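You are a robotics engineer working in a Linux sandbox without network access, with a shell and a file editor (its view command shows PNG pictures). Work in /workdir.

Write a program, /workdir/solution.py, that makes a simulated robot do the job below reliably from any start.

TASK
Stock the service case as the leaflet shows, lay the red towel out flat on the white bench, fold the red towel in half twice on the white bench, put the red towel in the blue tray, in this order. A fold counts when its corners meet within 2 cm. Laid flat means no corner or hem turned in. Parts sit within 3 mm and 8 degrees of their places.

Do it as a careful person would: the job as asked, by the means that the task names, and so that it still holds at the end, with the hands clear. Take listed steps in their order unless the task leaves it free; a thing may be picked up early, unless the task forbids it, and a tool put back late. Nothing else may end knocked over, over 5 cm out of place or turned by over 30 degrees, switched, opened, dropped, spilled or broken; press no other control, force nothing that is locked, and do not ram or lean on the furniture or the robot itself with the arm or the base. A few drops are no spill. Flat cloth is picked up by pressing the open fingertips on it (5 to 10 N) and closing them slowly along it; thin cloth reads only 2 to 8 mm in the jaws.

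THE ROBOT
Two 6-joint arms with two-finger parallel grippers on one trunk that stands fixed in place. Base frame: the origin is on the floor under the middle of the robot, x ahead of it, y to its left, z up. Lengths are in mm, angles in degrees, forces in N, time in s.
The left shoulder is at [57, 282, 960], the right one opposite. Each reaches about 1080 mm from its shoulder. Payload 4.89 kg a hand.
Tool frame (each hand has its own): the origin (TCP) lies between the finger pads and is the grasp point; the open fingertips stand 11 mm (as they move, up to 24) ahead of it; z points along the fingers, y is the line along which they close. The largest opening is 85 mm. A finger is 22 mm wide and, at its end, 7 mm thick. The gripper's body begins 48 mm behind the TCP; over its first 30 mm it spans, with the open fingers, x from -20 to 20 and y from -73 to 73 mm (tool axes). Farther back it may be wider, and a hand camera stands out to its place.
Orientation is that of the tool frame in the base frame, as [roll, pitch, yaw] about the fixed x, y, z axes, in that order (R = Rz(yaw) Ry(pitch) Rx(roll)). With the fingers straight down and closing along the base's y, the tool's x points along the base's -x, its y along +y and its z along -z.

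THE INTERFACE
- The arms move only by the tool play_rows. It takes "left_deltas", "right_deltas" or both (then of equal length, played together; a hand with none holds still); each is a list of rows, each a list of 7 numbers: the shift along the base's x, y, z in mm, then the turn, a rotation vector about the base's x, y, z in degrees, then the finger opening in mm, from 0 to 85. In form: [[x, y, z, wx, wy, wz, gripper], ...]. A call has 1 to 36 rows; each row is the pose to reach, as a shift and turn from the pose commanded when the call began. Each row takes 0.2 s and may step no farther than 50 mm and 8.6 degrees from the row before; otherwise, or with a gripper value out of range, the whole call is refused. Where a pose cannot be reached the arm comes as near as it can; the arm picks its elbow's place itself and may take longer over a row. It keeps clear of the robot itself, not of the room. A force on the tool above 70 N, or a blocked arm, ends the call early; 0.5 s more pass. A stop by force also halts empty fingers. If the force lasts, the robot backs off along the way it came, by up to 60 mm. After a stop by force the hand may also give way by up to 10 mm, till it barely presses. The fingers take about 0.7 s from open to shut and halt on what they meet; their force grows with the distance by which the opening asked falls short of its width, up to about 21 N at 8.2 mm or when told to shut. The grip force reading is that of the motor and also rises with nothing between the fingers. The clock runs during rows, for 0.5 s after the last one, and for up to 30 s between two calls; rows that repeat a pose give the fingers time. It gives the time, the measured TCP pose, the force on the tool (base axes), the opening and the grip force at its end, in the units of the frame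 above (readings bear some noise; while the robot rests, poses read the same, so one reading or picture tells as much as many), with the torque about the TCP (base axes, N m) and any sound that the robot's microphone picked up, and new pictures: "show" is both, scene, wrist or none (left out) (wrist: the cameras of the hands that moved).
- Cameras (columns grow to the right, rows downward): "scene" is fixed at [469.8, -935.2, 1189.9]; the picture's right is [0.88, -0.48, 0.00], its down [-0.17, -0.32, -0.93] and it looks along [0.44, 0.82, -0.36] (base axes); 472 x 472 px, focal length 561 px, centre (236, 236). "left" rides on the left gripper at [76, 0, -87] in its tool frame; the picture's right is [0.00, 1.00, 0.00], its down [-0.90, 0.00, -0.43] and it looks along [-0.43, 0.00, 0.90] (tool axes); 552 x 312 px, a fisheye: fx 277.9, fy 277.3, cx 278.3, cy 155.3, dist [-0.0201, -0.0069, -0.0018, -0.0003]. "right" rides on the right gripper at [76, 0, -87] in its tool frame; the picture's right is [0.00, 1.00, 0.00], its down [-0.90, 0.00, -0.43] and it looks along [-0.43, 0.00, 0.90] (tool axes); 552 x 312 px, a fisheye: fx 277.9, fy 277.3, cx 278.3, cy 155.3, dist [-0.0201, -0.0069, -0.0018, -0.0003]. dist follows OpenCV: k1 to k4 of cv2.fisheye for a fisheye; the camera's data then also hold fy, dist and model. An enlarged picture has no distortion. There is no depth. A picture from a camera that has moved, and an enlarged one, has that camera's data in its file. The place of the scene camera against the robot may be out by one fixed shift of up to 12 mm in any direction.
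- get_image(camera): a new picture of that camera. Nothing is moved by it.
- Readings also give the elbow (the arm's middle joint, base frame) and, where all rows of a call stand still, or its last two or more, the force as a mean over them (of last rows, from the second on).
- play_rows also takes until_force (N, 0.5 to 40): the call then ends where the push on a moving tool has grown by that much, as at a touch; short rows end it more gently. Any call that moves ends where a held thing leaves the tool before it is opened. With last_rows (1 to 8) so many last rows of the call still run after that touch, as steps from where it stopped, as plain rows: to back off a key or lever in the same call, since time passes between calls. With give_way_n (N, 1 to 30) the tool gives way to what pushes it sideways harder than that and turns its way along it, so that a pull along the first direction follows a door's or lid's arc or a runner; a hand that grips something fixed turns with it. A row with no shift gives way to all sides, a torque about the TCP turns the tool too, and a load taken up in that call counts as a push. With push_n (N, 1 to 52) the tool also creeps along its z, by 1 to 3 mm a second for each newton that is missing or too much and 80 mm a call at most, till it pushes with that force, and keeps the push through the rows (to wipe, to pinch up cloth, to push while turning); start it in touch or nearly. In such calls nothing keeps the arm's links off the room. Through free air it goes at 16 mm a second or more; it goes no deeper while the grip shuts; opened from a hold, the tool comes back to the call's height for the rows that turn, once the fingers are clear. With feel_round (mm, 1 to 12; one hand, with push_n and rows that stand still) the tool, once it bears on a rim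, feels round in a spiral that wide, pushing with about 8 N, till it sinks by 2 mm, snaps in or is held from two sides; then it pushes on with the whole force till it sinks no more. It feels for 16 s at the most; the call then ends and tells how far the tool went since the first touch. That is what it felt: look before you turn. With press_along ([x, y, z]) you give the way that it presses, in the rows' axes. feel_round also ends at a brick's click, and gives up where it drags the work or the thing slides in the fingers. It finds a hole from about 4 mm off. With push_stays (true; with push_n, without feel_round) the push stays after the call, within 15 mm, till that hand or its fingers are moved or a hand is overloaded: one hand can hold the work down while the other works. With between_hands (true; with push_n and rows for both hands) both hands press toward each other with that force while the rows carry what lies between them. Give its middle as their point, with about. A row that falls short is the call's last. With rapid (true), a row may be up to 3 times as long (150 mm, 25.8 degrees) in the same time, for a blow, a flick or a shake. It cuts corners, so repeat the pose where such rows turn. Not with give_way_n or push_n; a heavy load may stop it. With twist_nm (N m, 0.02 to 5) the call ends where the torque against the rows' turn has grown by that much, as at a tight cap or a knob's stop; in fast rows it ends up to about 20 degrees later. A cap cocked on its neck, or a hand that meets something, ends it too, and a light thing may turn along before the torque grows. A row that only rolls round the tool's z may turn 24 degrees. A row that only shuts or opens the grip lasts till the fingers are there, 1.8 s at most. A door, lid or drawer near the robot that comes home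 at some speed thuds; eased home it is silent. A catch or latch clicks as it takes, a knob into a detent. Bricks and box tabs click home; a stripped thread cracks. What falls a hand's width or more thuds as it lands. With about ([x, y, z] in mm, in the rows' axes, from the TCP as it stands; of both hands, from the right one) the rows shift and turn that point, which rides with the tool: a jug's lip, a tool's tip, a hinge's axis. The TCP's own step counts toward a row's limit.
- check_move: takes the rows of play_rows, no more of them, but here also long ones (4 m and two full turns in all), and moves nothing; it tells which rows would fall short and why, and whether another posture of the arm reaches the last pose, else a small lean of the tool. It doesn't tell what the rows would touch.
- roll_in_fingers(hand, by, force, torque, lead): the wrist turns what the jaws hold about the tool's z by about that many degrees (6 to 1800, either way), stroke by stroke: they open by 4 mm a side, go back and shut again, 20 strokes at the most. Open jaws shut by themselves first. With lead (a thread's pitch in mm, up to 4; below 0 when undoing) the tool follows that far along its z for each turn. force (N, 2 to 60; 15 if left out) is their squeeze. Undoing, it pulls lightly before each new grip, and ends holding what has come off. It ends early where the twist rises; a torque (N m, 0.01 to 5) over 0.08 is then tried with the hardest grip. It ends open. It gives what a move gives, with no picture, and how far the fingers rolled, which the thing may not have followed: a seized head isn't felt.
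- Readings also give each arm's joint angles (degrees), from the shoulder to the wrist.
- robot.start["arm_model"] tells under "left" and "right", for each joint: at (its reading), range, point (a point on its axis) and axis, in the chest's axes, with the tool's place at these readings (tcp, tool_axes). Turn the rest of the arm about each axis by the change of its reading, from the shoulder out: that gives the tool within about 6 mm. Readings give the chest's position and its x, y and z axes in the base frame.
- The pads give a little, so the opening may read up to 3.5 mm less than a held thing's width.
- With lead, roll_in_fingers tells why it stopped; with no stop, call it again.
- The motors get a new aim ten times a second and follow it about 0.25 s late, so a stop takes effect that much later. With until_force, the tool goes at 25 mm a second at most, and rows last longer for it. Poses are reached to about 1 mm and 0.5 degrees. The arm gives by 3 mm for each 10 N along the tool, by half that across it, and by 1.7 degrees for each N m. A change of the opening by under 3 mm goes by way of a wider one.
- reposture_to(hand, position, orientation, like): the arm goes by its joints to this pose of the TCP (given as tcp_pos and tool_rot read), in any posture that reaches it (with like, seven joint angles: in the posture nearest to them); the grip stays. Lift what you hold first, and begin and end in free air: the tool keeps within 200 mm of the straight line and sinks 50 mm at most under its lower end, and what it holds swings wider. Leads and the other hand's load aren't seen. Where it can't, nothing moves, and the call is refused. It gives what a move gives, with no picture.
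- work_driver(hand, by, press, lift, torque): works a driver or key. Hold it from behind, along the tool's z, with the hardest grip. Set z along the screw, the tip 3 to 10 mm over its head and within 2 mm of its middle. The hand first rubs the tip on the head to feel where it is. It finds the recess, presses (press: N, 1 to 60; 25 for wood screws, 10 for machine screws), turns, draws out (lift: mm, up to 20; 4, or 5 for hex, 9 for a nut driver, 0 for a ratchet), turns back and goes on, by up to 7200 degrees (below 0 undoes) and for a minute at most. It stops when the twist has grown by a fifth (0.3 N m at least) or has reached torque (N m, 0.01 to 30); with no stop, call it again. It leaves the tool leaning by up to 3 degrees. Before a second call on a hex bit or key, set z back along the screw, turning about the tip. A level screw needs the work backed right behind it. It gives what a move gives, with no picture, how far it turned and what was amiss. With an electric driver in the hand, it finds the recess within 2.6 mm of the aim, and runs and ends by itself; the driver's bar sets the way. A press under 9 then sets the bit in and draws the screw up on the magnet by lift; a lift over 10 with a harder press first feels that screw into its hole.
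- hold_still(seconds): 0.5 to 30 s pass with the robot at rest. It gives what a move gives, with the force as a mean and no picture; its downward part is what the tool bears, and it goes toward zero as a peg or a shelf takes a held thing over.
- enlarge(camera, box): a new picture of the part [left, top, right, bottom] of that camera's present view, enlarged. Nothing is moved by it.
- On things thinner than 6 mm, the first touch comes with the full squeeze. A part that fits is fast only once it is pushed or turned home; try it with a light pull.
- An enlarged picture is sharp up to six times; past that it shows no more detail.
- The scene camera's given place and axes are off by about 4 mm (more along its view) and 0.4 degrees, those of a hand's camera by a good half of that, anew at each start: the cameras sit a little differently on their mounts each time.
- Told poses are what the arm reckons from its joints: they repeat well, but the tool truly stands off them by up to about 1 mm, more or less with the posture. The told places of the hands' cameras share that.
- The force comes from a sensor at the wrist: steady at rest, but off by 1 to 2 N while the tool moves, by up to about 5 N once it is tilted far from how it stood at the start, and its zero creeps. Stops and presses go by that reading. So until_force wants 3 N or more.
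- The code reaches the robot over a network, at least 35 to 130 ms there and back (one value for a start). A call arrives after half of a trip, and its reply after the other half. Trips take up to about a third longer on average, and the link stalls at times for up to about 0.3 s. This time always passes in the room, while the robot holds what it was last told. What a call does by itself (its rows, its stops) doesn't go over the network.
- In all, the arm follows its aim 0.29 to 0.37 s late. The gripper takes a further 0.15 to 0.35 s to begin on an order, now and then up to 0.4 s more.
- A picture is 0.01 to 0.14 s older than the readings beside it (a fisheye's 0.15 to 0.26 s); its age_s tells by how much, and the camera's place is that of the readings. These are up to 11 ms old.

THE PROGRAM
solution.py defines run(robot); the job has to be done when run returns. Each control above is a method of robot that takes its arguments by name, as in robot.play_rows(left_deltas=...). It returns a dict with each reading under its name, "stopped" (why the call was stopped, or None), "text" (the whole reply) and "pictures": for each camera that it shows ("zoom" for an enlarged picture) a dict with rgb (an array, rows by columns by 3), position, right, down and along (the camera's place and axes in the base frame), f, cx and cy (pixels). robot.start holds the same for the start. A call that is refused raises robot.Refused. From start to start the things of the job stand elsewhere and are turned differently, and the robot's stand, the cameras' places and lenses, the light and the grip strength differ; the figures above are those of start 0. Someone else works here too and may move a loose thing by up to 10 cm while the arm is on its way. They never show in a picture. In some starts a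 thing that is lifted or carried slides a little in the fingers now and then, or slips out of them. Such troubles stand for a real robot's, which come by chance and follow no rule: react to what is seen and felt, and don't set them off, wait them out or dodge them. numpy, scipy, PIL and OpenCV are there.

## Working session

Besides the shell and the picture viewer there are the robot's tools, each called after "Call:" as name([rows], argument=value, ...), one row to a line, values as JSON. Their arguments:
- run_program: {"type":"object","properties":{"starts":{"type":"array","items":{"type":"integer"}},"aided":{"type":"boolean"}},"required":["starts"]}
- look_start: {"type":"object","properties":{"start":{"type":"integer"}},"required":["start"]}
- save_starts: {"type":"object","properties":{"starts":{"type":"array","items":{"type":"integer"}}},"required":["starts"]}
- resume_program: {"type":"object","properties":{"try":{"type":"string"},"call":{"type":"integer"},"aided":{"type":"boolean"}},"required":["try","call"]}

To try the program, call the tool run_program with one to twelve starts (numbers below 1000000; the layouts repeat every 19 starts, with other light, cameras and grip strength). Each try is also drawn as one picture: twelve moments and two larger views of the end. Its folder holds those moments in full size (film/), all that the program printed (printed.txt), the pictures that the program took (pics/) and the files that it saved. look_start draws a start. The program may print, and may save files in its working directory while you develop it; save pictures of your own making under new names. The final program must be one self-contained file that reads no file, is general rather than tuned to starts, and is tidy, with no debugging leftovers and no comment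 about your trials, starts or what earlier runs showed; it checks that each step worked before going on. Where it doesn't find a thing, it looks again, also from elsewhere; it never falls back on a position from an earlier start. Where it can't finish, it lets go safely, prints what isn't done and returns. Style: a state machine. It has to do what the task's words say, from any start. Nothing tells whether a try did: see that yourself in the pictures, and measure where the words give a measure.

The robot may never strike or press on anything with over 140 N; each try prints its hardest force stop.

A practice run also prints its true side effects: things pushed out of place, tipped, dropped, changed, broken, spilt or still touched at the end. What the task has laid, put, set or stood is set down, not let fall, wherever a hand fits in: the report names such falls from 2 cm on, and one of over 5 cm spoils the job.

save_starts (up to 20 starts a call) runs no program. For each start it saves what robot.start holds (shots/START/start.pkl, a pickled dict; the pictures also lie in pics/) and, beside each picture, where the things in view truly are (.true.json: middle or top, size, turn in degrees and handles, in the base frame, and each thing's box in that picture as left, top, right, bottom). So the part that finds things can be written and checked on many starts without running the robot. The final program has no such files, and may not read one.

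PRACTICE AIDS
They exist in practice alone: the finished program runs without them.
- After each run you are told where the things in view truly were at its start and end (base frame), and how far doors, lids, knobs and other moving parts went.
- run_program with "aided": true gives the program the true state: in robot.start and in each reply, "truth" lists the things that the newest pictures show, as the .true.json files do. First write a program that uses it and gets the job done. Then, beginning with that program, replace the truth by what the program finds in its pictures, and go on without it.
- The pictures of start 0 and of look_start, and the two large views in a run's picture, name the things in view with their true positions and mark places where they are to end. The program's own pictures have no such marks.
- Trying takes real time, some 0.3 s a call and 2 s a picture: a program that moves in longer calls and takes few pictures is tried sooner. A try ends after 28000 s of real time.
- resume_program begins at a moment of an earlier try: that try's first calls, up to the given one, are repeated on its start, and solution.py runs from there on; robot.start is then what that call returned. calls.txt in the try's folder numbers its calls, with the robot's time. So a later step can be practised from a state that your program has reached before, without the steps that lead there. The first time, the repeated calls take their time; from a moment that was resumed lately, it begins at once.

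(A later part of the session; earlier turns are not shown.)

```bash
cd /workdir && cat src/20_robot.py src/80_towel.py
```

```text
# ---------------------------------------------------------------- the robot

WIDE_OPEN = 85.0
PAD_HALF_WIDTH = 11.0
KNUCKLE_RADIUS = 75.0
HAND_SPINE = ((0, 0, -70), (35, 0, -100), (0, 0, -170))
SIDE = {"left": 1, "right": -1}


class Trouble(Exception):
    """A step did not go as planned."""


def other_hand(hand):
    return HANDS[hand == "left"]


def nearer_hand(point):
    return "left" if point[1] > 0 else "right"


def fingertip(gap):
    """How far the fingertips stand ahead of the TCP at this opening."""
    return np.sqrt(57.0 ** 2 - (gap / 2 - 5.5) ** 2) - 33.0


def hand_boxes(gap):
    """The hand as boxes in its tool frame: rows of low corner and high corner."""
    tip, inner = fingertip(gap), gap / 2
    finger = [((-11, inner, tip - 40), (11, inner + 7.5, tip)),
              ((-8, inner, tip - 42), (8, inner + 14, tip - 6)),
              ((-15, inner, tip - 62), (15, inner + 33, tip - 40)),
              ((-20, inner + 5, -100), (20, max(inner + 33, 60), tip - 62))]
    mirrored = [((a[0], -b[1], a[2]), (b[0], -a[1], b[2])) for a, b in finger]
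    body = [((-20, -68, -100), (20, 68, -48)), ((-39, -39, -300), (39, 39, -98)),
            ((-56, -18, -119), (-29, 18, -81)), ((30, -15, -125), (99, 15, -82))]
    return np.array(finger + mirrored + body, float)


def box_distance(boxes, points):
    """Distance from points to the nearest box; below 0 inside."""
    beyond = np.maximum(boxes[:, None, 0] - points, points - boxes[:, None, 1])
    return (length(np.maximum(beyond, 0)) + np.minimum(beyond.max(-1), 0)).min(0)


def lowest_of_hand(pose, gap):
    return (hand_boxes(gap) * pose[2, :3]).min(1).sum(1).min() + pose[2, 3]


class Arm:
    """What one arm can reach in the posture that it starts in."""

    def __init__(self, model, chest):
        points, axes = np.array(model["point"]) + chest, unit(np.array(model["axis"]))
        across = axes[1]
        flat = points - np.outer(points @ across, across)
        self.base = points[0]
        self.bench = shift(935, 0, BENCH_HEIGHT)    # a cautious guess until the bench is measured
        self.offset = (points[5] - points[0]) @ across
        self.upper, self.fore = length(flat[3] - flat[1]), length(flat[4] - flat[3])
        self.wrist = abs((points[6] - points[5]) @ axes[5])
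        self.hand = abs((np.array(model["tcp"]) + chest - points[5]) @ axes[6])
        self.bend_limit, self.roll_limit = model["range"][4][1], model["range"][6][1]

    def azimuth(self, pose):
        centre = pose[:3, 3] - self.hand * pose[:3, 2] - self.base
        return bearing(centre) - np.degrees(np.arcsin(self.offset / max(length(centre[:2]), 200.0)))

    def knuckles(self, pose):
        """The middles of the three wrist joints, from the forearm's end outward."""
        across = np.append(heading(self.azimuth(pose) + 90), 0)
        last = pose[:3, 3] - self.hand * pose[:3, 2]
        middle = last - self.wrist * unit(np.cross(pose[:3, 2], across))
        return np.array([middle - self.offset * across, middle, last])

    def slack(self, pose):
        """Room to spare at this tool pose; below 0 where the arm cannot take it or would meet furniture."""
        knuckles = self.knuckles(pose)
        outward = np.append(heading(self.azimuth(pose)), 0)
        end, link = knuckles[0] - self.base, knuckles[2] - knuckles[1]
        span = length(end)
        opening = np.arccos(np.clip((span ** 2 + self.fore ** 2 - self.upper ** 2) / (2 * span * self.fore), -1, 1))
        bend = np.degrees(np.arctan2(end @ outward, end[2]) + opening + np.arctan2(link[2], link @ outward))
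        roll = angle_between(pose[:3, 0], -link)
        sideways = abs(90 - angle_between(pose[:3, 2], np.cross(UP, outward)))
        wrist = placed(inverse(self.bench), np.vstack([knuckles, placed(pose, HAND_SPINE)]))
        room = min(box_distance(BENCH_SPACE, wrist[:3]).min(), box_distance(CABINET_SPACE, wrist).min())
        return min(self.upper + self.fore - 8 - span, span - 260, 3 * (self.bend_limit - 4 - bend),
                   3 * (self.roll_limit - 6 - roll), 3 * (68 - sideways), room - KNUCKLE_RADIUS)

    def reaching(self, tips, gap=0.0, level=False):
        """The tool pose for this pose of the fingertips, leant outward as far as the reach needs; else None.

        With level, it leans only about the line along which the fingers close.
        """
        axis = np.append(heading(self.azimuth(tips) + 90), 0)
        if level:
            axis = tips[:3, 1] * np.sign(tips[:3, 1] @ axis)
        for lean in range(0, 38 if level else 52, 2):
            pose = turn_about(tips[:3, 3], -lean * axis) @ tips @ shift(z=-fingertip(gap))
            if self.slack(pose) > 3:
                return pose
        return None

    def path(self, start, end):
        """A straight path as a function of 0..1 that rolls the wrist the way its range allows."""
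        def split(pose):
            lean = swing(-UP, pose[:3, 2])
            middle = self.azimuth(pose)
            yaw = middle + wrapped(bearing(-(inverse(lean) @ pose)[:3, 0]) - middle)
            return np.r_[pose[:3, 3], rotation_vector(lean), yaw]

        def at(share):
            v = first + share * (last - first)
            return shift(*v[:3]) @ turn(*v[3:6]) @ tool_pose((0, 0, 0), v[6])

        first, last = split(start), split(end)
        change = last - first
        return at, length(change[:3]), length(change[3:6]) + abs(change[6])


class Rig:
    """The robot's controls, in terms of poses."""

    def __init__(self, robot):
        self.robot = robot
        self.reading = robot.start
        chest = np.array(robot.start["chest position"])
        self.arm = {hand: Arm(robot.start["arm_model"][hand], chest) for hand in HANDS}
        self.grip = {hand: min(self.gap(hand), WIDE_OPEN) for hand in HANDS}
        self.lens = robot.start["pictures"]
        self.mount = {hand: inverse(self.pose(hand)) @ camera_pose(self.lens[hand]) for hand in HANDS}
        self.mount_error = {hand: np.eye(4) for hand in HANDS}
        self.balance = {hand: white_balance(self.lens[hand]["rgb"]) for hand in HANDS}

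    def pose(self, hand):
        pose = shift(*self.reading[hand + "_tcp_pos"])
        pose[:3, :3] = Rotation.from_euler("xyz", self.reading[hand + "_tool_rot"], degrees=True).as_matrix()
        return pose

    def gap(self, hand):
        return self.reading[hand + "_finger_gap"]

    def force(self, hand):
        return np.array(self.reading[hand + "_force"])

    def arms_apart(self, poses):
        """Whether the wrists and hands keep clear of each other at these two tool poses."""
        left, right = (np.vstack([self.arm[hand].knuckles(poses[hand]), placed(poses[hand], HAND_SPINE)]) for hand in HANDS)
        return length(left[:, None] - right).min() > 135

    def play(self, tracks, **options):
        """Plays, for each hand, a list of (pose, opening). Returns why it stopped early, or None."""
        count = len(next(iter(tracks.values())))
        origin = {hand: self.pose(hand) for hand in tracks}
        done = 0
        while done < count:
            rows = {hand: [] for hand in tracks}
            for index in range(done, min(done + 36, count)):
                for hand, track in tracks.items():
                    pose, self.grip[hand] = track[index]
                    rows[hand].append([float(v) for v in (
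                        *(pose[:3, 3] - origin[hand][:3, 3]),
                        *rotation_vector(pose @ inverse(origin[hand])), self.grip[hand])])
                done = index + 1
                if any(length(np.array(r[-1][3:6])) > 120 for r in rows.values()):
                    break
            self.reading = self.robot.play_rows(**{hand + "_deltas": r for hand, r in rows.items()}, **options)
            if self.reading["stopped"]:
                return self.reading["stopped"]
            origin = {hand: track[done - 1][0] for hand, track in tracks.items()}
        return None

    def move(self, goals, speed=220.0, grip=None, rest=0, **options):
        """Moves hands together along straight lines through their goal poses."""
        goals = {hand: [self.pose(hand), *np.reshape(poses, (-1, 4, 4))] for hand, poses in goals.items()}
        tracks = {hand: [] for hand in goals}
        for leg in range(1, len(next(iter(goals.values())))):
            paths = {hand: self.arm[hand].path(*poses[leg - 1:leg + 1]) for hand, poses in goals.items()}
            count = max(int(np.ceil(max(way / (0.2 * speed), angle / 7.5, 1))) for _, way, angle in paths.values())
            for hand, (at, _, _) in paths.items():
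                opening = self.grip[hand] if grip is None else grip
                tracks[hand] += [(at(row / count), opening) for row in range(1, count + 1)]
        return self.play({hand: track + track[-1:] * rest for hand, track in tracks.items()}, **options)

    def go(self, goals, speed=220.0, grip=None, rest=0):
        """A move through free air, which has to arrive."""
        stopped = self.move(goals, speed, grip, rest)
        for hand, poses in goals.items():
            if stopped or length((self.pose(hand) - np.reshape(poses, (-1, 4, 4))[-1])[:3, 3]) > 8:
                raise Trouble(stopped or f"the {hand} hand did not get where it was sent")

    def raised(self, hand, pose, height):
        """The pose lifted to at least this height, drawn toward the shoulder as far as the reach needs."""
        arm, pose = self.arm[hand], shift(z=max(height - pose[2, 3], 0)) @ pose
        inward = unit(arm.base[:2] - pose[:2, 3])
        nearer = (shift(*(inward * way)) @ pose for way in range(0, 300, 4))
        return next((near for near in nearer if arm.slack(near) > 2), pose)

    def travel(self, goals, height, grip=None, speed=220.0):
        """Rises to a height, crosses over and comes down to the goals."""
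        self.go({hand: [self.raised(hand, self.pose(hand), height), self.raised(hand, goal, height), goal]
                 for hand, goal in goals.items()}, speed, grip, rest=1)

    def park(self, hand):
        goal = tool_pose((520, SIDE[hand] * 470, 1050))
        if length((self.pose(hand) - goal)[:3, 3]) > 20:
            self.travel({hand: goal}, BENCH_HEIGHT + 170)

    def settle(self, hand, goal):
        """Takes out what is left between the hand and its goal in free air."""
        for _ in range(3):
            error = inverse(goal) @ self.pose(hand)
            if length(error[:3, 3]) < 0.3 and length(rotation_vector(error)) < 0.3:
                break
            self.move({hand: goal}, speed=60, rest=1)

    def set_grip(self, hands, opening, steps=1):
        self.play({hand: [(self.pose(hand), gap) for gap in
                          [*np.linspace(np.clip(self.gap(hand), 0, WIDE_OPEN), opening, steps + 1)[1:], opening, opening]]
                   for hand in hands})

    def look(self, hand, box):
        """An enlarged picture of a part of the hand camera's view."""
        picture = self.robot.enlarge(camera=hand, box=[int(v) for v in box])["pictures"]["zoom"]
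        return View(picture, hand, self.pose(hand), self.gap(hand), self.mount[hand], self.mount_error[hand], self.balance[hand])

    def look_at(self, hand, points, margin=15.0):
        """An enlarged picture that holds these points with a margin round them."""
        lens = self.lens[hand]
        seen = placed(inverse(self.pose(hand) @ self.mount[hand]), np.reshape(points, (-1, 3)))
        angle = np.radians(angle_between(seen, UP))
        angle = angle * np.polyval([*lens["dist"][::-1], 1], angle ** 2)
        pixels = unit(seen[:, :2]) * angle[:, None] * lens["f"] + (lens["cx"], lens["cy"])
        size = np.array(lens["rgb"].shape[1::-1])
        middle = np.clip((pixels.max(0) + pixels.min(0)) / 2, 30, size - 30)
        half = np.maximum(np.ptp(pixels, axis=0) / 2 + margin * lens["f"] / length(seen).mean(), 46)
        return self.look(hand, [*np.maximum(middle - half, 0), *np.minimum(middle + half, size)])


# ---------------------------------------------------------------- handling the towel

class TowelHands:
    """Moves that spreading and folding have in common."""

    def __init__(self, rig, scene):
        self.rig, self.scene = rig, scene
        self.holds = scene.towel_holds

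    @property
    def edge(self):
        return self.scene.edge

    @property
    def level(self):
        return self.scene.bench[2, 3]

    def look(self):
        """Looks at the towel with the free hands raised. Returns its outline."""
        rig, hands = self.rig, [hand for hand in HANDS if hand not in self.holds]
        for _ in range(4):
            middle = np.array([self.edge + 185, self.scene.towel[1], self.level + 2])
            rig.travel({hand: tool_pose((self.edge + 5, SIDE[hand] * max(SIDE[hand] * middle[1] + 190, -30),
                                         self.level + 450), 0, 12) for hand in hands}, self.level + 150, 8.0)
            plan = Plan(middle, np.array([250, 300]), middle[2], 1.0)
            covers = []
            for hand in hands:
                view = rig.look_at(hand, middle + grid(1, 1) * (215, 265, 0), 0)
                red, shown = plan.lay(view, view.mask("red"))
                covers.append(np.where(shown, red, np.nan))
            covers = np.nan_to_num(np.where(np.isnan(covers), covers[::-1], covers)) > 0.5
            if not plan.patches(np.uint8(covers.all(0)), 6000):
                if self.holds or not self.scene.find_towel(self.scene.sweep()):
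                    break
                continue
            outline = Outline(plan, covers, plan.lay(view, view.rgb[..., 0])[0])
            self.scene.towel = outline.middle
            if self.holds or np.abs(outline.points[:, 1] - middle[1]).max() < 270:
                return outline
        raise Trouble("the towel is not where it was")

    def pressing_pose(self, hand, point, yaw, gap, height=2.0, tilt=np.eye(4)):
        """The tool pose with both fingertips just over the bench round a point; None if out of reach."""
        pose = self.rig.arm[hand].reaching(shift(*point, self.level) @ tilt @ tool_pose((0, 0, 0), yaw), gap, True)
        if pose is None:
            return None
        tips = [(x, y, fingertip(gap)) for x in (-PAD_HALF_WIDTH, PAD_HALF_WIDTH) for y in (-gap / 2 - 7, gap / 2 + 7)]
        return shift(z=self.level + height - placed(pose, tips)[:, 2].min()) @ pose

    def come_down(self, poses, gap):
        for hand in set(HANDS) - set(poses) - set(self.holds):
            self.rig.park(hand)
        self.rig.travel({hand: shift(z=32) @ pose for hand, pose in poses.items()}, self.level + 130, gap)
        self.rig.move(poses, speed=25, until_force=8)

    def slide(self, spots, yaw, pivot, goal, angle=0.0, gap=WIDE_OPEN):
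        """Presses on the cloth at spots and slides it so that the pivot comes to the goal, turned by the angle."""
        steps = int((length(goal - pivot) + 2.5 * abs(angle)) / 7) + 5
        tracks = {hand: [] for hand in spots}
        for share, (hand, spot) in itertools.product(np.linspace(0, 1, steps), spots.items()):
            point = pivot + share * (goal - pivot) + turn(z=share * angle)[:2, :2] @ (spot - pivot)
            facing = yaw + share * angle
            # The nearer hand leans back, out of the other arm's way.
            lean = np.clip(pivot[0] + share * (goal - pivot)[0] - point[0], 0, abs(angle)) / 4
            tilt = turn(*(-lean * heading(facing + 90)))
            tracks[hand].append((self.pressing_pose(hand, point, facing, gap, 5.0, tilt), gap))
            if tracks[hand][-1][0] is None:
                raise Trouble("the towel is out of reach")
        self.come_down({hand: track[0][0] for hand, track in tracks.items()}, gap)
        for first in range(0, steps, 28):
            self.rig.play({hand: [(shift(z=self.rig.pose(hand)[2, 3] - track[first][0][2, 3]) @ pose, gap)
                                  for pose, _ in track[:1] * 6 * (first == 0) + (track + track[-1:])[first:first + 29]]
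                           for hand, track in tracks.items()}, push_n=4)
        self.rig.go({hand: shift(z=40) @ self.rig.pose(hand) for hand in spots}, speed=100)

    def check_held(self):
        if any(self.rig.gap(hand) < 0.5 for hand in self.holds):
            raise Trouble("the towel is not in the fingers")

    def tool_poses(self, way):
        """Each hand's tool poses for stations of the held hem: x, y, height over the bench, pitch, yaw."""
        goals = {hand: [self.rig.arm[hand].reaching(shift(x, y, self.level + z) @ turn(z=yaw) @ turn(y=pitch) @ hold)
                        for x, y, z, pitch, yaw in way] for hand, hold in self.holds.items()}
        if any(pose is None for poses in goals.values() for pose in poses):
            raise Trouble("the towel cannot be taken that far")
        return goals

    def carry(self, way, speed=90.0, rest=0):
        self.rig.go(self.tool_poses(way), speed, rest=rest)
        self.check_held()

    def let_go(self, hands):
        rig = self.rig
        rig.set_grip(hands, 30.0, steps=2)
        for hand in hands:
            del self.holds[hand]
        rig.go({hand: rig.raised(hand, rig.pose(hand), rig.pose(hand)[2, 3] + 50) for hand in hands}, speed=80)

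    def open_empty_hands(self):
        empty = [hand for hand in self.holds if self.rig.grip[hand] > 0 or self.rig.gap(hand) < 0.5]
        if empty:
            self.let_go(empty)

    def set_down(self):
        """Lowers whatever the hands hold of the towel onto the free part of the bench and lets go."""
        self.open_empty_hands()
        if not self.holds:
            return
        tips = {hand: self.rig.pose(hand) @ shift(z=fingertip(0)) for hand in self.holds}
        middle = np.mean([pose[:3, 3] for pose in tips.values()], 0)
        for hand, pose in tips.items():
            self.holds[hand] = tool_pose((*(pose[:2, 3] - middle[:2]), 0), bearing(-pose[:3, 0]))
        self.scene.towel = np.array([self.edge + 170, self.scene.lane + 30])
        self.carry([(*middle[:2], 300, 0, 0), (*self.scene.towel, 400, 0, 0), (*self.scene.towel, 40, 0, 0)])
        self.let_go(list(self.holds))
```

```bash
cd /workdir && cat src/82_spreading.py src/84_folding.py
```

```text
# ---------------------------------------------------------------- spreading the towel

PINCH_GAP = 40.0
PINCH_ALONG, PINCH_ASIDE = 25.0, 10.5    # from a corner to the middle of its pinch: along one hem, and in from it
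STRETCH_HEIGHT = 350.0
DIAGONAL_HOLD, HEM_HOLD = 100.0, 155.0    # bearing from the left hand's corner into the cloth; mirrored for the right


class Spreader(TowelHands):
    """Moves that lay the towel out flat. They take it by pinching up its corners, one hand after the other."""

    def __init__(self, rig, scene):
        super().__init__(rig, scene)
        self.span = None    # between the fingertips when the towel is just taut
        self.drop = None    # how far the towel hangs down from the hand that took it last
        self.twists = {}    # each hand's yaw, counted from the bearing of its corner into the cloth
        self.tip_ranks = itertools.cycle((0, 1, 0, 2))
        self.trailing_holds = itertools.cycle((100, 105, 150, 65))

    def plan_pinch(self, hand, tip, hem):
        """How to pinch a corner along its left (1) or right (-1) hem, the way that cloth folds best.

        Returns the hand, its pose, its twist and the direction from the outer finger to the inner one; else None.
        """
        along = tip.inward + hem * np.clip(tip.angle, 40, 100) / 2
        middle = tip.point + PINCH_ALONG * heading(along) + PINCH_ASIDE * heading(along - 90 * hem)
        for sense in (SIDE[hand], -SIDE[hand]):
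            pose = self.pressing_pose(hand, middle, along + 90 * sense, PINCH_GAP, tilt=turn(*-heading(along + 90)))
            if pose is not None and middle[0] > self.edge + 10 and self.scene.room(pose, PINCH_GAP) > 3 and all(
                    self.rig.arms_apart({hand: pose, other: self.rig.pose(other)}) for other in self.holds):
                return hand, pose, 45 * hem + 90 * sense, heading(along)
        return None

    def plan_pinches(self, hands, tips):
        """The best pinch for each tip that can be reached: where it can, along the hem that lies free farther."""
        pinches = []
        for tip in tips:
            ways = sorted(itertools.product(hands, (1, -1)), key=lambda way: (
                -SIDE[way[0]] * (tip.point[1] + 100), -tip.runs[way[1]] - 8 * way[1] * SIDE[way[0]]))
            pinches += itertools.islice(filter(None, (self.plan_pinch(hand, tip, hem) for hand, hem in ways)), 1)
        return pinches

    def pinch(self, hand, pose, twist, along):
        """Presses on the cloth and closes the outer finger toward the inner one."""
        rig = self.rig
        self.come_down({hand: pose}, PINCH_GAP)
        gaps = [PINCH_GAP] * 3 + [*np.linspace(PINCH_GAP, 0, 10), 0, 0]
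        self.holds[hand], self.twists[hand] = tool_pose((0, 0, 0)), twist
        rig.play({hand: [(shift(*(along * (PINCH_GAP - gap) / 2)) @ rig.pose(hand), gap) for gap in gaps]}, push_n=6)
        rig.go({hand: shift(z=8) @ rig.pose(hand)}, speed=40)
        log("twist", hand, twist); snap("pinched")
        if rig.gap(hand) < 1.7:
            self.let_go([hand])
            raise Trouble("the pinch caught too little cloth")

    def take_any_tip(self, outline):
        """Pinches a tip of the lying towel, not always the same one."""
        pinches = self.plan_pinches(HANDS, sorted(outline.tips(), key=lambda tip: -tip.quality))
        if not pinches:
            raise Trouble("the towel shows no tip to take")
        self.drop = length(TOWEL_SIDES) - 85
        self.pinch(*pinches[next(self.tip_ranks) % len(pinches)])

    def take_corner(self, outline, tips, direction):
        """Pinches, with the free hand, the tip that best juts out in this direction. Tells whether there was one."""
        outward = heading(direction)
        tips = [tip for tip in tips if tip.point @ outward > (outline.points @ outward).max() - 60]
        log("free", [(np.int_(t.point), int(t.inward), round(float(t.quality), 2), [int(r) for r in t.runs.values()]) for t in outline.tips() if t.point @ outward > (outline.points @ outward).max() - 60], len(tips))
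        tips.sort(key=lambda tip: -tip.point @ outward - 80 * tip.quality)
        pinches = self.plan_pinches([other_hand(*self.holds)], tips)
        if pinches:
            self.pinch(*pinches[0])
            self.drop = length(TOWEL_SIDES) - 42
        else:
            held = self.rig.pose(*self.holds)[:3, 3]
            self.drop = np.clip(length(outline.points - held[:2]).max() + 0.7 * (held[2] - self.level), 260, 420)
        return bool(pinches)

    def let_older_go(self):
        self.let_go(list(self.holds)[:1])

    def set_holds(self, inward, span=0.0):
        """Sets how the held corners are turned and how far apart they are."""
        for hand in self.holds:
            yaw = np.clip(wrapped(self.twists[hand] - SIDE[hand] * inward), -120, 120)
            self.holds[hand] = tool_pose((0, SIDE[hand] * span / 2, 0), yaw)

    def draw_out(self):
        """Lets the towel hang from one hand and trails its lowest corner onto the bench. Returns where that points."""
        (hand,) = self.holds
        rig, side, lane = self.rig, SIDE[hand], self.scene.lane
        first = min(lane + 90 - side * 190, 290)
        way = [(self.edge + 120 + np.clip((y - lane) / 5, -55, 15), y, z, 0, 0) for y, z in (
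            (first, 455), (first, self.drop + 15), (first + side * 290, self.drop - 95),
            (first + side * (self.drop + 45), 150))]
        self.set_holds(next(self.trailing_holds))
        rig.park(other_hand(hand))
        rig.go({hand: rig.raised(hand, rig.pose(hand), self.level + 340)}, speed=150)
        self.carry(way[:1], speed=130, rest=2)
        snap("hang")
        self.carry(way[1:], speed=100)
        self.scene.towel = np.array([self.edge + 120, first + side * 280])
        return -90 * side

    def stretch(self, inward):
        """Lifts the towel and moves the hands apart until it begins to pull."""
        def pull_at(span):
            self.set_holds(inward, span)
            self.carry([(self.edge + 110, self.scene.lane, STRETCH_HEIGHT, 0, 0)], speed=120, rest=2)
            return (rig.force("right") - rig.force("left"))[1] / 2

        rig = self.rig
        left, right = (placed(rig.pose(hand), fingertip(0) * UP) for hand in HANDS)
        span = max(length(left - right) - 40, 160)
        rig.go({hand: rig.raised(hand, rig.pose(hand), self.level + 170) for hand in HANDS}, speed=120)
        slack_pull = pull_at(span)
        while span < length(TOWEL_SIDES) - 75:
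            span += 10
            pull = pull_at(span) - slack_pull
            log("pull", span, pull)
            if pull > 1.0:
                break
        snap("stretched")
        self.span = span - 5

    def holds_diagonal(self):
        return self.span > length(TOWEL_SIDES) - 102

    def holds_hem(self):
        return TOWEL_SIDES.min() - 125 < self.span < TOWEL_SIDES.max() - 35

    def lay_doubled(self):
        """Lays the towel down as it hangs from its diagonal, its free corners pointing away."""
        self.set_holds(DIAGONAL_HOLD, self.span)
        way = (340, 260), (340, 205), (130, 105), (45, 15), (40, 4)
        self.carry([(self.edge + x, self.scene.lane, z, 0, 0) for x, z in way], speed=90)
        self.scene.towel = np.array([self.edge + 170, self.scene.lane])

    def lay_open(self):
        """Draws the hanging towel up over the bench's edge, which smooths it, and lays the held hem down."""
        depth = TOWEL_SIDES[int(self.span + 90 < TOWEL_SIDES.mean())]
        end, lane = self.edge + TOWEL_SIDES.max() - 10, self.scene.lane
        for inward in (HEM_HOLD, HEM_HOLD + 20):
            self.set_holds(inward, self.span)
            if all(self.scene.room(poses[0], PINCH_GAP) > 12 for poses in self.tool_poses([(end, lane, 0, 0, 0)]).values()):
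                break
        self.carry([(self.edge - 40, lane, STRETCH_HEIGHT, 0, 0)], speed=100, rest=2)
        self.carry([(self.edge - 30, lane, depth - 130, 0, 0)], speed=100, rest=2)
        self.carry([(self.edge + 150, lane, 0.34 * depth, 0, 0), (end - 20, lane, 22, 0, 0), (end, lane, 12, 0, 0)], speed=80)
        self.let_go(HANDS)


# ---------------------------------------------------------------- folding the towel

OVERHANG = 18.0     # how far a hem is slid past the bench's edge to be taken
EDGE_GAP = 2.0      # between the bench's edge and the fingertips that take it
SCOOP_PITCH = 30.0
FOUR_LAYERS = 3.7   # the least opening of jaws that hold the twice folded towel whole


class Folder(TowelHands):
    """Moves that fold the towel and put it away. They take it by a hem that hangs over the bench's edge."""

    def __init__(self, rig, scene):
        super().__init__(rig, scene)
        self.open_side = 1    # where the corners of the twice folded towel lie: to the left (1) or right (-1)

    def bring_to_edge(self, outline, side, spots, overhang=OVERHANG):
        """Slides the towel until one side hangs over the bench's edge. Returns the new outline."""
        left, right = outline.corners[side], outline.corners[(side + 1) % 4]
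        angle = wrapped(90 - bearing(left - right))
        depth = np.percentile((outline.middle - outline.hem(side)) @ heading(-angle), 50)
        self.slide(spots, -angle, outline.middle, np.array([self.edge - overhang + depth, outline.middle[1]]), angle)
        return self.look()

    def overhanging_hem(self, outline):
        """The ends of the hem that hangs over the edge, for each hand."""
        near = outline.points[np.abs(outline.points[:, 0] - self.edge) < 8]
        if outline.points[:, 0].min() > self.edge - OVERHANG / 2:
            raise Trouble("the hem does not hang over the edge")
        ends = {}
        for hand, side in SIDE.items():
            y = side * (side * near[:, 1]).max()
            ends[hand] = np.array([outline.points[np.abs(outline.points[:, 1] - y) < 35, 0].min(), y])
        return ends

    def scoop(self, places, splay):
        """Takes the overhanging hem at these y, one finger coming up from below."""
        middle = np.mean(list(places.values()))
        for hand, y in places.items():
            self.holds[hand] = shift(y=y - middle) @ turn(z=-SIDE[hand] * splay) @ turn(y=90) @ turn(z=SIDE[hand] * 90)

        def lower_finger_at(hand, back, height, gap):
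            tips = shift(self.edge - EDGE_GAP - back, middle, self.level + height) @ turn(y=SCOOP_PITCH) @ self.holds[hand]
            return tips @ shift(0, np.sign(tips[2, 1]) * gap / 2, -fingertip(gap))

        rig, gap = self.rig, 60
        rig.go({hand: [lower_finger_at(hand, 35, z, gap) for z in (60, -38)] for hand in places}, grip=gap)
        rig.go({hand: [lower_finger_at(hand, 0, z, gap) for z in (-38, -1)] for hand in places}, speed=50)
        rig.play({hand: [(lower_finger_at(hand, 0, -1, g), g) for g in [*np.linspace(50, 0, 6), 0, 0, 0, 0, 0]]
                  for hand in places})
        if any(rig.gap(hand) < 0.5 for hand in places):
            self.slip_out()
            raise Trouble("the hem did not come between the fingers")
        return middle

    def slip_out(self, gap=22.0):
        """Lifts the upper finger and draws the lower one out from under the hem."""
        rig = self.rig
        tips = {hand: rig.pose(hand) @ shift(z=fingertip(0)) for hand in self.holds}
        rig.play({hand: [(pose @ shift(0, np.sign(pose[2, 1]) * g / 2, -fingertip(g)), g)
                         for g in (gap / 2, gap, gap, gap, gap)] for hand, pose in tips.items()})
        rig.go({hand: rig.pose(hand) @ shift(z=-45) for hand in tips}, speed=100)
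        self.holds.clear()

    def bottom_corner(self, hand, expected):
        """Where a corner of the part that already lies on the bench is."""
        middle = np.append(expected, self.level + 2)
        plan = Plan(middle, 60.0, middle[2], 1.0)
        patches = plan.patches(plan.cover([self.rig.look_at(hand, middle, 70)], "red"), 25)
        if not patches:
            raise Trouble("the lower corner of the fold is not to be seen")
        points = np.vstack(patches)
        return points[(points @ (-1, SIDE[hand])).argmax()]

    def fold(self, outline, depth):
        """Lifts the towel by its overhanging hem, lays half of it down and brings the hem back over that half."""
        ends = self.overhanging_hem(outline)
        width = ends["left"][1] - ends["right"][1]
        y = self.scoop({hand: end[1] - SIDE[hand] * 17 for hand, end in ends.items()}, 15)
        log("layers", [self.rig.gap(hand) for hand in HANDS])
        start = self.edge + 60
        self.carry([(self.edge + 12, y, 50, 35, 0), (self.edge + 100, y, 0.55 * depth, 70, 0),
                    (self.edge + 160, y, depth + 12, 85, 0), (start - 45, y, depth, 85, 0)], rest=4)
        self.carry([(start + 25, y, depth - 36, 85, 0), (start + depth / 2 + 35, y, depth / 2 - 30, 85, 0),
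                    (start + depth / 4 + 8, y, depth / 4, 60, 0)], speed=70, rest=1)
        in_jaws = {hand: np.clip(self.edge - EDGE_GAP - end[0], OVERHANG - EDGE_GAP - 3, 30) for hand, end in ends.items()}
        corners = {hand: self.bottom_corner(hand, (start - 20, y + side * width / 2)) for hand, side in SIDE.items()}
        for short, height in ((18, 26), (6, 18), (0, 13)):
            left, right = (corners[hand] + (in_jaws[hand] + short, 0) for hand in HANDS)
            log("fold", left, right)
            self.carry([(*(left + right) / 2, height, 48, bearing(left - right) - 90)], speed=60, rest=1)
            if short:
                # The lower half may be drawn along as the fold closes.
                for hand, corner in corners.items():
                    corner[0] = min(corner[0], self.bottom_corner(hand, corner)[0])
        self.slip_out()

    def near_hem_to_edge(self, outline):
        right, _, _, left = outline.corners
        across = unit(left - right)
        ahead = 48 * heading(bearing(across) - 90)
        return self.bring_to_edge(outline, 3, {"left": left + ahead - 58 * across, "right": right + ahead + 58 * across})

    def side_hem_to_edge(self, outline, side, overhang=OVERHANG):
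        """Turns the towel until its left (1) or right (-1) hem hangs over the edge."""
        spots = {hand: outline.middle + SIDE[hand] * (outline.width / 2 - 42) * heading(outline.yaw + 90) for hand in HANDS}
        return self.bring_to_edge(outline, 1 + side, spots, overhang)

    def lay_afresh(self, outline):
        """Lifts the towel by its near hem, so that the far corners fall open, and lays it down toward the robot."""
        depth = TOWEL_SIDES[int(outline.sides[3] < TOWEL_SIDES.mean())]
        ends = self.overhanging_hem(self.near_hem_to_edge(outline))
        y = self.scoop({hand: end[1] - SIDE[hand] * 17 for hand, end in ends.items()}, 15)
        far, lane = self.edge + 12 + depth, self.scene.lane
        self.carry([(self.edge + 12, y, 50, 35, 0), (self.edge + 100, y, 0.55 * depth, 70, 0),
                    (self.edge + 160, y, depth + 12, 70, 0), (far + 25, lane, depth - 5, 40, 0)], rest=5)
        snap("hang")
        self.carry([(far - 40, lane, depth - 45, 45, 0), (far - depth / 2 - 10, lane, depth / 2 - 20, 55, 0),
                    (self.edge + 50, lane, 25, 48, 0), (self.edge + 28, lane, 9, 48, 0)], speed=70, rest=1)
        snap("laid")
        self.slip_out()
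        self.scene.towel = np.array([far - depth / 2, lane])

    def fold_first(self, outline):
        self.fold(self.near_hem_to_edge(outline), outline.length)

    def fold_second(self, outline):
        """Turns the strip end-on to the edge, the nearer arm taking the far end, and folds it."""
        self.open_side = 1 if outline.middle[1] > 0 else -1
        self.fold(self.side_hem_to_edge(outline, -self.open_side), outline.width)

    def open_side_to_edge(self, outline):
        """Slides the twice folded towel until the longer of its open sides hangs over the edge."""
        side = 3 if outline.sides[3] > outline.sides[0] else 1 + self.open_side
        return self.bring_to_edge(outline, side, {nearer_hand(outline.middle): outline.middle})

    def put_in_tray(self, outline):
        """Lays the folded towel in the tray, which stands near. Tells whether it did: not if a layer falls short."""
        y = self.scoop({hand: end[1] - SIDE[hand] * 20 for hand, end in self.overhanging_hem(outline).items()}, 15)
        log("layers", [self.rig.gap(hand) for hand in HANDS])
        if any(self.rig.gap(hand) < FOUR_LAYERS for hand in HANDS):
            self.slip_out()
            return False
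        tray, depth = self.scene.tray, outline.length
        yaw = wrapped(bearing(tray[:3, 1]), 180)

        def over_tray(ahead, height, pitch):
            return (*(tray[:2, 3] + ahead * heading(yaw)), height, pitch, yaw)

        self.carry([(self.edge + 12, y, 50, 35, 0), (self.edge + 70, y, depth + 45, 75, 0),
                    over_tray(depth / 2 - 5, depth + 45, 75)], rest=3); snap("over")
        self.carry([over_tray(depth / 2 - 5, depth - 5, 75), over_tray(5, 0.65 * depth, 60),
                    over_tray(30 - depth / 2, 0.3 * depth, 50), over_tray(21 - depth / 2, 20, 42)], speed=50); snap("down")
        self.slip_out(18)
        return True
```

```bash
cd /workdir && cat src/86_tray.py src/90_job.py
```

```text
# ---------------------------------------------------------------- the tray

class TrayMover:
    """Slides the tray out of the towel's way, within reach of both hands, and back to its place."""

    def __init__(self, rig, scene):
        self.rig, self.scene = rig, scene
        self.home = None    # where the tray stood before it was first moved

    def sight(self):
        """Sees where the tray is now. Returns the picture."""
        rig, scene, middle = self.rig, self.scene, self.scene.tray[:3, 3]
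        hand = nearer_hand(middle)
        rig.park(other_hand(hand))
        goal = rig.raised(hand, tool_pose(middle - (120, 0, 0), 0, 12), BENCH_HEIGHT + 290)
        rig.travel({hand: goal}, BENCH_HEIGHT + 170, WIDE_OPEN)
        view = rig.look_at(hand, middle, 230)
        if not scene.find_tray([view]):
            scene.find_tray(scene.sweep())
            raise Trouble("the tray is not where it was")
        return view

    def choose_grasp(self, way):
        """A hand, and its pose on one of the short walls, that can follow the tray along this way."""
        wall = TRAY.pieces[0].half[0] - 2
        for lean, along, hand, end, facing in itertools.product(range(0, 41, 4), (0, 50), HANDS, (1, -1), (1, -1)):
            tips = (end * wall, -facing * along, 9 + PAD_HALF_WIDTH * np.sin(np.radians(lean)))
            grasp = tool_pose(tips, 90 * facing, lean) @ shift(z=-fingertip(4))
            if all(self.rig.arm[hand].slack(pose @ grasp) > 3 for pose in way):
                log("tray grasp", lean, along, hand, end, facing)
                return hand, grasp
        raise Trouble("the tray is out of reach")

    def slide_to(self, goal):
        """Slides the tray from where it was just seen, passing nearer the robot than what stands beside it."""
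        rig, tray = self.rig, self.scene.tray
        goal = goal @ turn(z=180 * (goal[:3, 0] @ tray[:3, 0] < 0))
        nearer, farther = sorted((tray, goal), key=lambda pose: pose[0, 3])
        way = [tray, shift(x=max(nearer[0, 3] - farther[0, 3], -140)) @ farther, goal]
        hand, grasp = self.choose_grasp(way)
        rig.park(other_hand(hand))
        rig.travel({hand: shift(z=32) @ tray @ grasp}, CLEAR_HEIGHT, 20.0)
        if rig.move({hand: tray @ grasp}, speed=25, until_force=8):
            raise Trouble("the fingers met the tray's rim")
        rig.set_grip([hand], 0)
        if not 0.8 < rig.gap(hand) < 9:
            raise Trouble("the tray's wall is not in the fingers")
        self.home = tray if self.home is None else self.home
        self.scene.tray = goal
        rig.move({hand: [shift(z=0.7) @ pose @ grasp for pose in way[1:]]}, speed=80, rest=1)
        rig.set_grip([hand], 14)
        rig.go({hand: shift(z=50) @ rig.pose(hand)}, speed=100)
        self.sight()
        if length((self.scene.tray - goal)[:2, 3]) > 15:
            raise Trouble("the tray did not follow the hand")

    def holds_towel(self):
        """Looks whether the folded towel lies within the tray's walls."""
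        view, tray = self.sight(), self.scene.tray
        plan = Plan(tray[:3, 3], 190.0, tray[2, 3] + 10)
        patches = plan.patches(plan.cover([view], "red"), 0.19 * TOWEL_SIDES.prod())
        if not patches:
            return False
        inside = placed(inverse(tray), np.pad(patches[0], ((0, 0), (0, 1))))[:, :2]
        log("in tray", inside.min(0), inside.max(0), cv2.contourArea(np.float32(inside)))
        return (np.abs(inside) < np.add(TRAY.pieces[0].half, 4)).all()


# ---------------------------------------------------------------- the state machine

STEPS = ("stocking the service case", "laying the towel out flat", "the first fold", "the second fold",
         "putting the towel in the tray", "sliding the tray back to its place")
STOCKED, FLAT, FOLDED_ONCE, FOLDED_TWICE, IN_TRAY, TIDY = range(1, len(STEPS) + 1)


class Job:
    """Each state is a method that does one step, checks it and returns the next state."""

    def __init__(self, robot):
        self.troubles = (Trouble, robot.Refused)
        self.rig = Rig(robot)
        self.scene = Scene(self.rig)
        self.stocker, self.spreader, self.folder, self.tray = (
            skill(self.rig, self.scene) for skill in (Stocker, Spreader, Folder, TrayMover))
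        self.progress = 0      # how many of the steps are done
        self.part = None       # the part that is being stocked
        self.outline = None    # of the towel, as last seen
        self.sides = None      # that the flat or folded towel should have by now
        self.smoothings = 0    # how often it was turned or laid afresh since it was last lifted by a tip
        # For each state: how often it may be entered, and the state that follows when it meets trouble.
        self.rules = {
            self.survey: (16, self.survey),
            self.take_part: (40, self.put_part_back),
            self.inspect_part: (20, self.survey),
            self.stand_part_up: (14, self.put_part_back),
            self.seat_part: (20, self.put_part_back),
            self.put_part_back: (12, self.survey),
            self.check_seat: (20, self.survey),
            self.make_room: (10, self.make_room),
            self.spread_towel: (40, self.regain_towel),
            self.take_first_tip: (20, self.regain_towel),
            self.take_far_corner: (40, self.regain_towel),
            self.take_next_corner: (20, self.regain_towel),
            self.open_towel: (12, self.regain_towel),
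            self.regain_towel: (16, self.set_towel_down),
            self.smooth_towel: (16, self.set_towel_down),
            self.turn_towel: (24, self.take_first_tip),
            self.check_towel: (32, self.make_room),
            self.fold_once: (6, self.set_towel_down),
            self.fold_again: (6, self.set_towel_down),
            self.ready_towel: (6, self.set_towel_down),
            self.fetch_tray: (8, self.fetch_tray),
            self.fill_tray: (4, self.set_towel_down),
            self.set_towel_down: (12, self.set_towel_down),
            self.give_up: (2, self.give_up),
            self.return_tray: (4, self.return_tray),
            self.withdraw: (2, self.withdraw),
        }

    def run(self, state):
        visits = Counter()
        endings = {self.give_up: self.return_tray, self.return_tray: self.withdraw, self.withdraw: None}
        while state:
            visits[state] += 1
            limit, after_trouble = self.rules[state]
            note_state(self, state)
            try:
                state = state() if visits[state] <= limit else endings.get(state, self.give_up)
            except self.troubles as trouble:
                print(f"{state.__name__}: {trouble}"); log("TROUBLE", trouble); snap("trouble")
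                state = after_trouble
        print("The job is done." if self.progress == TIDY else "Not done: " + "; ".join(STEPS[self.progress:]))

    def survey(self):
        scene = self.scene
        views = scene.sweep()
        if scene.bench is None:
            scene.measure_bench(views)
        missing = scene.identify(views)
        if missing:
            raise Trouble("not found: " + ", ".join(missing))
        self.stocker.visit_case()
        return self.take_part

    def take_part(self):
        self.part = next((part for part in self.scene.parts if not part.seated), None)
        if self.part is None:
            self.progress = STOCKED
            return self.make_room
        if self.part.doubtful:
            return self.inspect_part
        self.stocker.choose_grasp(self.part)
        return self.seat_part if self.stocker.pick(self.part) else self.survey

    def inspect_part(self):
        if not self.stocker.inspect(self.part):
            return self.survey
        self.part.doubtful = not is_upright(self.part.pose)
        return self.stand_part_up if self.part.doubtful else self.take_part

    def stand_part_up(self):
        self.stocker.choose_turning_grasp(self.part)
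        if not self.stocker.pick(self.part):
            return self.survey
        self.stocker.set_down(self.part)
        return self.inspect_part

    def seat_part(self):
        stocker, part = self.stocker, self.part
        stocker.carry(part)
        if not stocker.insert(part):
            raise Trouble(f"the {part.name} does not go into its seat")
        stocker.release(part)
        stocker.sight_seat(part)
        return self.take_part if part.seated else self.check_seat

    def put_part_back(self):
        self.stocker.set_down(self.part)
        return self.check_seat

    def check_seat(self):
        self.stocker.visit_case()
        self.stocker.sight_seat(self.part)
        return self.survey if self.part.doubtful else self.take_part

    def make_room(self):
        scene = self.scene
        scene.lane = max(placed(scene.case, CASE.points)[:, 1].max() + 205, 30)
        self.tray.sight()
        rim = placed(scene.tray, TRAY.points)
        if ((rim[:, 0] < scene.edge + 395) & (np.abs(rim[:, 1] - scene.lane) < 215)).any():
            y = max(scene.tray[1, 3], min(scene.case[1, 3] + 495, scene.bench[1, 3] + BENCH_HALF[1] - 130))
            self.tray.slide_to(shift(scene.edge + 500, y, scene.bench[2, 3]) @ turn(z=90))
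        return self.spread_towel

    def spread_towel(self):
        self.outline = self.spreader.look()
        snap("look")
        if self.smoothings > 6 or not self.outline.is_mostly_open():
            return self.take_first_tip
        return self.smooth_towel if self.outline.offers_near_hem() else self.turn_towel

    def take_first_tip(self):
        self.spreader.take_any_tip(self.spreader.look())
        self.smoothings = 0
        return self.take_far_corner

    def take_far_corner(self):
        spreader = self.spreader
        if len(spreader.holds) == 2:
            spreader.let_older_go()
        for least_quality in (0.4, 0, 0):
            direction, outline = spreader.draw_out(), spreader.look()
            if spreader.take_corner(outline, [tip for tip in outline.tips() if tip.quality > least_quality], direction):
                spreader.stretch(DIAGONAL_HOLD)
                return self.take_next_corner if spreader.holds_diagonal() else self.take_far_corner
        return self.set_towel_down

    def take_next_corner(self):
        spreader = self.spreader
        spreader.lay_doubled()
        spreader.let_older_go()
        outline = spreader.look()
        if not spreader.take_corner(outline, outline.upper_corners(), 0):
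            return self.take_far_corner
        spreader.stretch(HEM_HOLD)
        return self.open_towel if spreader.holds_hem() else self.take_far_corner

    def open_towel(self):
        self.spreader.lay_open()
        return self.spread_towel

    def regain_towel(self):
        self.spreader.open_empty_hands()
        return self.take_far_corner if self.spreader.holds else self.spread_towel

    def smooth_towel(self):
        self.smoothings += 1
        self.folder.lay_afresh(self.outline)
        self.progress, self.sides = FLAT, TOWEL_SIDES
        return self.check_towel

    def turn_towel(self):
        """A quarter turn, after which the worst corner will hang free; a curl that hung in vain comes between the jaws."""
        self.smoothings += 1
        bluntness = self.outline.bluntness()
        hems = (1, 1, -1, -1) if bluntness.max() > FLAP else (1, -1, 1, -1)
        self.folder.side_hem_to_edge(self.outline, hems[bluntness.argmax()], -10)
        return self.spread_towel

    def check_towel(self):
        progress, self.progress = self.progress, STOCKED
        self.outline = self.folder.look()
        snap("flat" if progress == FLAT else "folded")
        flaw = self.outline.flaw(self.sides, progress > FLAT)
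        if progress == FLAT and self.outline.is_mostly_open():
            if flaw or (self.smoothings < 3 and self.outline.is_curled()):
                return self.turn_towel
        if flaw:
            raise Trouble(f"{STEPS[progress - 1]} went wrong: {flaw}")
        self.progress = progress
        return {FLAT: self.fold_once, FOLDED_ONCE: self.fold_again, FOLDED_TWICE: self.ready_towel}[progress]

    def fold_once(self):
        self.folder.fold_first(self.outline)
        self.progress, self.sides = FOLDED_ONCE, (self.outline.width, self.outline.length / 2)
        return self.check_towel

    def fold_again(self):
        self.folder.fold_second(self.outline)
        self.progress, self.sides = FOLDED_TWICE, (self.outline.length, self.outline.width / 2)
        return self.check_towel

    def ready_towel(self):
        self.outline = self.folder.open_side_to_edge(self.outline)
        snap("ready")
        return self.fetch_tray

    def fetch_tray(self):
        scene = self.scene
        self.tray.sight()
        self.tray.slide_to(shift(self.outline.points[:, 0].max() + 120, scene.lane, scene.bench[2, 3]) @ turn(z=90))
        return self.fill_tray

    def fill_tray(self):
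        if not self.folder.put_in_tray(self.folder.look()):
            print("fill_tray: a layer of the folded towel falls short")
            self.progress = STOCKED
            return self.make_room
        snap("in tray")
        if not self.tray.holds_towel():
            raise Trouble("the towel does not lie within the tray")
        self.progress = IN_TRAY
        return self.return_tray

    def set_towel_down(self):
        self.folder.set_down()
        return self.check_towel if self.progress >= FLAT else self.spread_towel

    def give_up(self):
        if self.part:
            self.stocker.set_down(self.part)
        self.folder.set_down()
        return self.return_tray

    def return_tray(self):
        if self.tray.home is not None:
            self.tray.sight()
            self.tray.slide_to(self.tray.home)
        if self.progress == IN_TRAY:
            self.progress = TIDY
        snap("end")
        return self.withdraw

    def withdraw(self):
        self.rig.set_grip(HANDS, 40.0)
        for hand in HANDS:
            self.rig.park(hand)


def run(robot):
    job = Job(robot)
    job.run(job.survey)
```

```bash
cd /workdir && head -12 runs/071_start75/printed.txt | cut -c1-300; grep -n "" runs/071_start75/log.txt | sed -n 330,425p | cut -c1-260
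```

```text
SHORT 90.2 [] None
seat_part: the right hand did not get where it was sent
turn_towel: the towel is out of reach
SHORT 1621.4 ['right hand out of reach, approached as far as the arm can: row 3 (row 3: the arm would meet the other arm; short by 8.0 mm and 0.0 degrees)'] None
turn_towel: the left hand did not get where it was sent
SHORT 1622.5 ['right hand out of reach, approached as far as the arm can: row 1 (row 1: the arm would meet the other arm; short by 8.0 mm and 0.0 degrees)'] None
take_first_tip: the left hand did not get where it was sent
SHORT 1623.6 ['right hand out of reach, approached as far as the arm can: row 1 (row 1: the arm would meet the other arm; short by 8.0 mm and 0.0 degrees)'] None
spread_towel: the left hand did not get where it was sent
SHORT 1624.7 ['right hand out of reach, approached as far as the arm can: row 1 (row 1: the arm would meet the other arm; short by 8.0 mm and 0.0 degrees)'] None
spread_towel: the left hand did not get where it was sent
SHORT 1625.8 ['right hand out of reach, approached as far as the arm can: row 1 (row 1: the arm would meet the other arm; short by 8.0 mm and 0.0 degrees)'] None
330:1053.4 v181 twist right -135
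331:1053.4 v181 pinched ('[[659,451,742],[747,594,877],[712,518,744],[742,244,741]]', 0.31) [2.4, 2.4]
332:1060.7 v181 pull 319.26 0.1
333:1062.1 v181 pull 329.26 0.1
334:1063.5 v181 pull 339.26 0.1
335:1065.0 v181 pull 349.26 0.2
336:1066.4 v181 pull 359.26 -0.05
337:1067.8 v181 pull 369.26 0.3
338:1069.2 v181 pull 379.26 0.45
339:1070.5 v181 pull 389.26 1.05
340:1070.5 v181 stretched ('[[639,183,900],[706,425,1074],[687,255,915],[718,5,1073]]', 0.2) [2.4, 2.4]
341:1070.5 v181 STATE take_next_corner call 600
342:1087.3 v182 overlaps [3.3 5.6]
343:1087.3 v182 free [(array([813, 159]), 176, 0.6, [69, 100]), (array([800, 252]), 183, 0.48, [100, 49])] 1
344:1101.3 v182 twist left 45
345:1101.3 v182 pinched ('[[792,147,741],[580,383,776],[778,276,741],[638,5,741]]', 0.47) [2.4, 2.4]
346:1108.0 v182 pull 237.51 -0.1
347:1109.3 v182 pull 247.51 0.15
348:1110.7 v182 pull 257.51 0.15
349:1112.1 v182 pull 267.51 1.7
350:1112.1 v182 stretched ('[[725,54,847],[708,363,843],[726,368,1080],[735,82,1071]]', 0.12) [2.4, 2.4]
351:1112.1 v182 STATE open_towel call 619
352:1128.2 v182 STATE spread_towel call 624
353:1133.2 v184 look ('[[685,42,741],[693,382,741],[962,362,742],[960,84,752]]', 0.8) [8.9, 8.4]
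354:1133.2 v184 STATE take_first_tip call 628
355:1154.1 v186 twist left 135
356:1154.1 v186 pinched ('[[675,83,741],[693,382,741],[962,362,742],[954,75,751]]', 0.78) [1.7, 8.4]
357:1154.1 v186 STATE take_far_corner call 638
358:1165.8 v186 hang ('[[698,143,1194],[650,171,897],[684,64,773],[649,113,921]]', 0.11) [1.7, 8.4]
359:1176.6 v187 free [(array([679, 185]), 65, 0.32, [69, 45])] 0
360:1187.3 v187 hang ('[[708,141,1194],[708,198,898],[652,117,774],[642,152,927]]', 0.08) [1.7, 8.4]
361:1198.2 v188 free [(array([666, 236]), 66, 0.17, [99, 44])] 1
362:1209.5 v188 twist right -135
363:1209.5 v188 pinched ('[[744,606,886],[759,443,741],[689,247,742],[694,484,749]]', 0.4) [1.7, 2.4]
364:1216.8 v188 pull 327.08 0.3
365:1218.2 v188 pull 337.08 0.25
366:1219.6 v188 pull 347.08 0.15
367:1221.0 v188 pull 357.08 0.55
368:1222.4 v188 pull 367.08 0.3
369:1223.8 v188 pull 377.08 -0.05
370:1225.2 v188 pull 387.08 0.65
371:1225.2 v188 stretched ('[[720,433,1083],[728,183,903],[717,16,1076],[717,248,875]]', 0.18) [1.7, 2.4]
372:1225.2 v188 STATE take_next_corner call 667
373:1241.4 v189 overlaps [2.3 1.1]
374:1241.4 v189 free [(array([822, 172]), 155, 0.18, [41, 100]), (array([850, 244]), 180, 0.46, [100, 67])] 0
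375:1241.4 v189 STATE take_far_corner call 673
376:1250.4 v189 hang ('[[736,338,783],[797,319,968],[754,290,1186],[740,277,888]]', 0.1) [7.9, 2.4]
377:1260.4 v190 free [(array([699, 187]), -120, 0.11, [44, 40])] 0
378:1270.5 v190 hang ('[[715,325,782],[755,361,969],[754,298,1192],[782,272,888]]', 0.11) [7.9, 2.4]
379:1280.5 v191 free [(array([680, 164]), -116, 0.09, [40, 39])] 1
380:1291.3 v191 twist left 135
381:1291.3 v191 pinched ('[[674,130,742],[655,-125,741],[682,-178,875],[630,-95,745]]', 0.26) [5.5, 2.4]
382:1298.8 v191 pull 296.74 0.25
383:1300.1 v191 pull 306.74 0.3
384:1301.5 v191 pull 316.74 0.5
385:1302.9 v191 pull 326.74 0.2
386:1304.3 v191 pull 336.74 0.35
387:1305.7 v191 pull 346.74 0.3
388:1307.0 v191 pull 356.74 0.4
389:1308.4 v191 pull 366.74 0.55
390:1309.8 v191 pull 376.74 0.75
391:1311.2 v191 pull 386.74 0.4
392:1311.2 v191 stretched ('[[707,429,1073],[732,180,900],[718,18,1075],[705,280,903]]', 0.22) [5.5, 2.4]
393:1311.2 v191 STATE take_next_corner call 705
394:1327.9 v192 overlaps [1.5 2.6]
395:1327.9 v192 free [(array([833, 180]), 176, 0.35, [94, 48]), (array([805, 286]), 192, 0.74, [100, 43])] 0
396:1327.9 v192 STATE take_far_corner call 711
397:1338.6 v192 hang ('[[700,131,1177],[660,172,898],[721,60,795],[685,116,979]]', 0.11) [2.9, 8.9]
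398:1349.5 v193 free [(array([721, 233]), 76, 0.03, [45, 41])] 0
399:1360.4 v193 hang ('[[705,131,1177],[686,196,901],[664,66,797],[674,119,982]]', 0.1) [2.9, 8.9]
400:1371.3 v194 free [(array([697, 236]), 105, 0.08, [65, 44])] 1
401:1382.7 v194 twist right -135
402:1382.7 v194 pinched ('[[741,595,872],[749,430,742],[709,272,742],[689,529,769]]', 0.31) [2.9, 2.4]
403:1389.9 v194 pull 317.53 0.3
404:1391.3 v194 pull 327.53 0.2
405:1392.7 v194 pull 337.53 0.45
406:1394.1 v194 pull 347.53 0.45
407:1395.5 v194 pull 357.53 0.45
408:1396.9 v194 pull 367.53 0.6
409:1398.3 v194 pull 377.53 0.85
410:1399.7 v194 pull 387.53 1.35
411:1399.7 v194 stretched ('[[715,424,1072],[730,172,918],[721,23,1083],[708,277,915]]', 0.24) [2.9, 2.4]
412:1399.7 v194 STATE take_next_corner call 741
413:1416.4 v195 overlaps [1.1 2.1]
414:1416.4 v195 free [(array([816, 166]), 160, 0.43, [54, 100]), (array([794, 279]), 187, 0.42, [100, 47])] 0
415:1416.4 v195 STATE take_far_corner call 747
416:1425.3 v195 hang ('[[731,302,789],[785,256,980],[748,285,1192],[740,288,889]]', 0.09) [7.7, 2.4]
417:1435.5 v196 free [(array([673, 180]), -110, 0.12, [44, 43])] 0
418:1445.7 v196 hang ('[[707,301,786],[783,245,986],[748,294,1198],[763,302,886]]', 0.1) [7.7, 2.4]
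419:1455.6 v197 free [(array([665, 156]), -113, 0.16, [43, 43])] 1
420:1466.4 v197 twist left 135
421:1466.4 v197 pinched ('[[677,125,743],[677,-106,741],[680,-171,883],[623,-80,750]]', 0.27) [2.4, 2.4]
422:1473.9 v197 pull 288.45 0.05
423:1475.3 v197 pull 298.45 0.2
424:1476.7 v197 pull 308.45 0.2
425:1478.1 v197 pull 318.45 0.0
```

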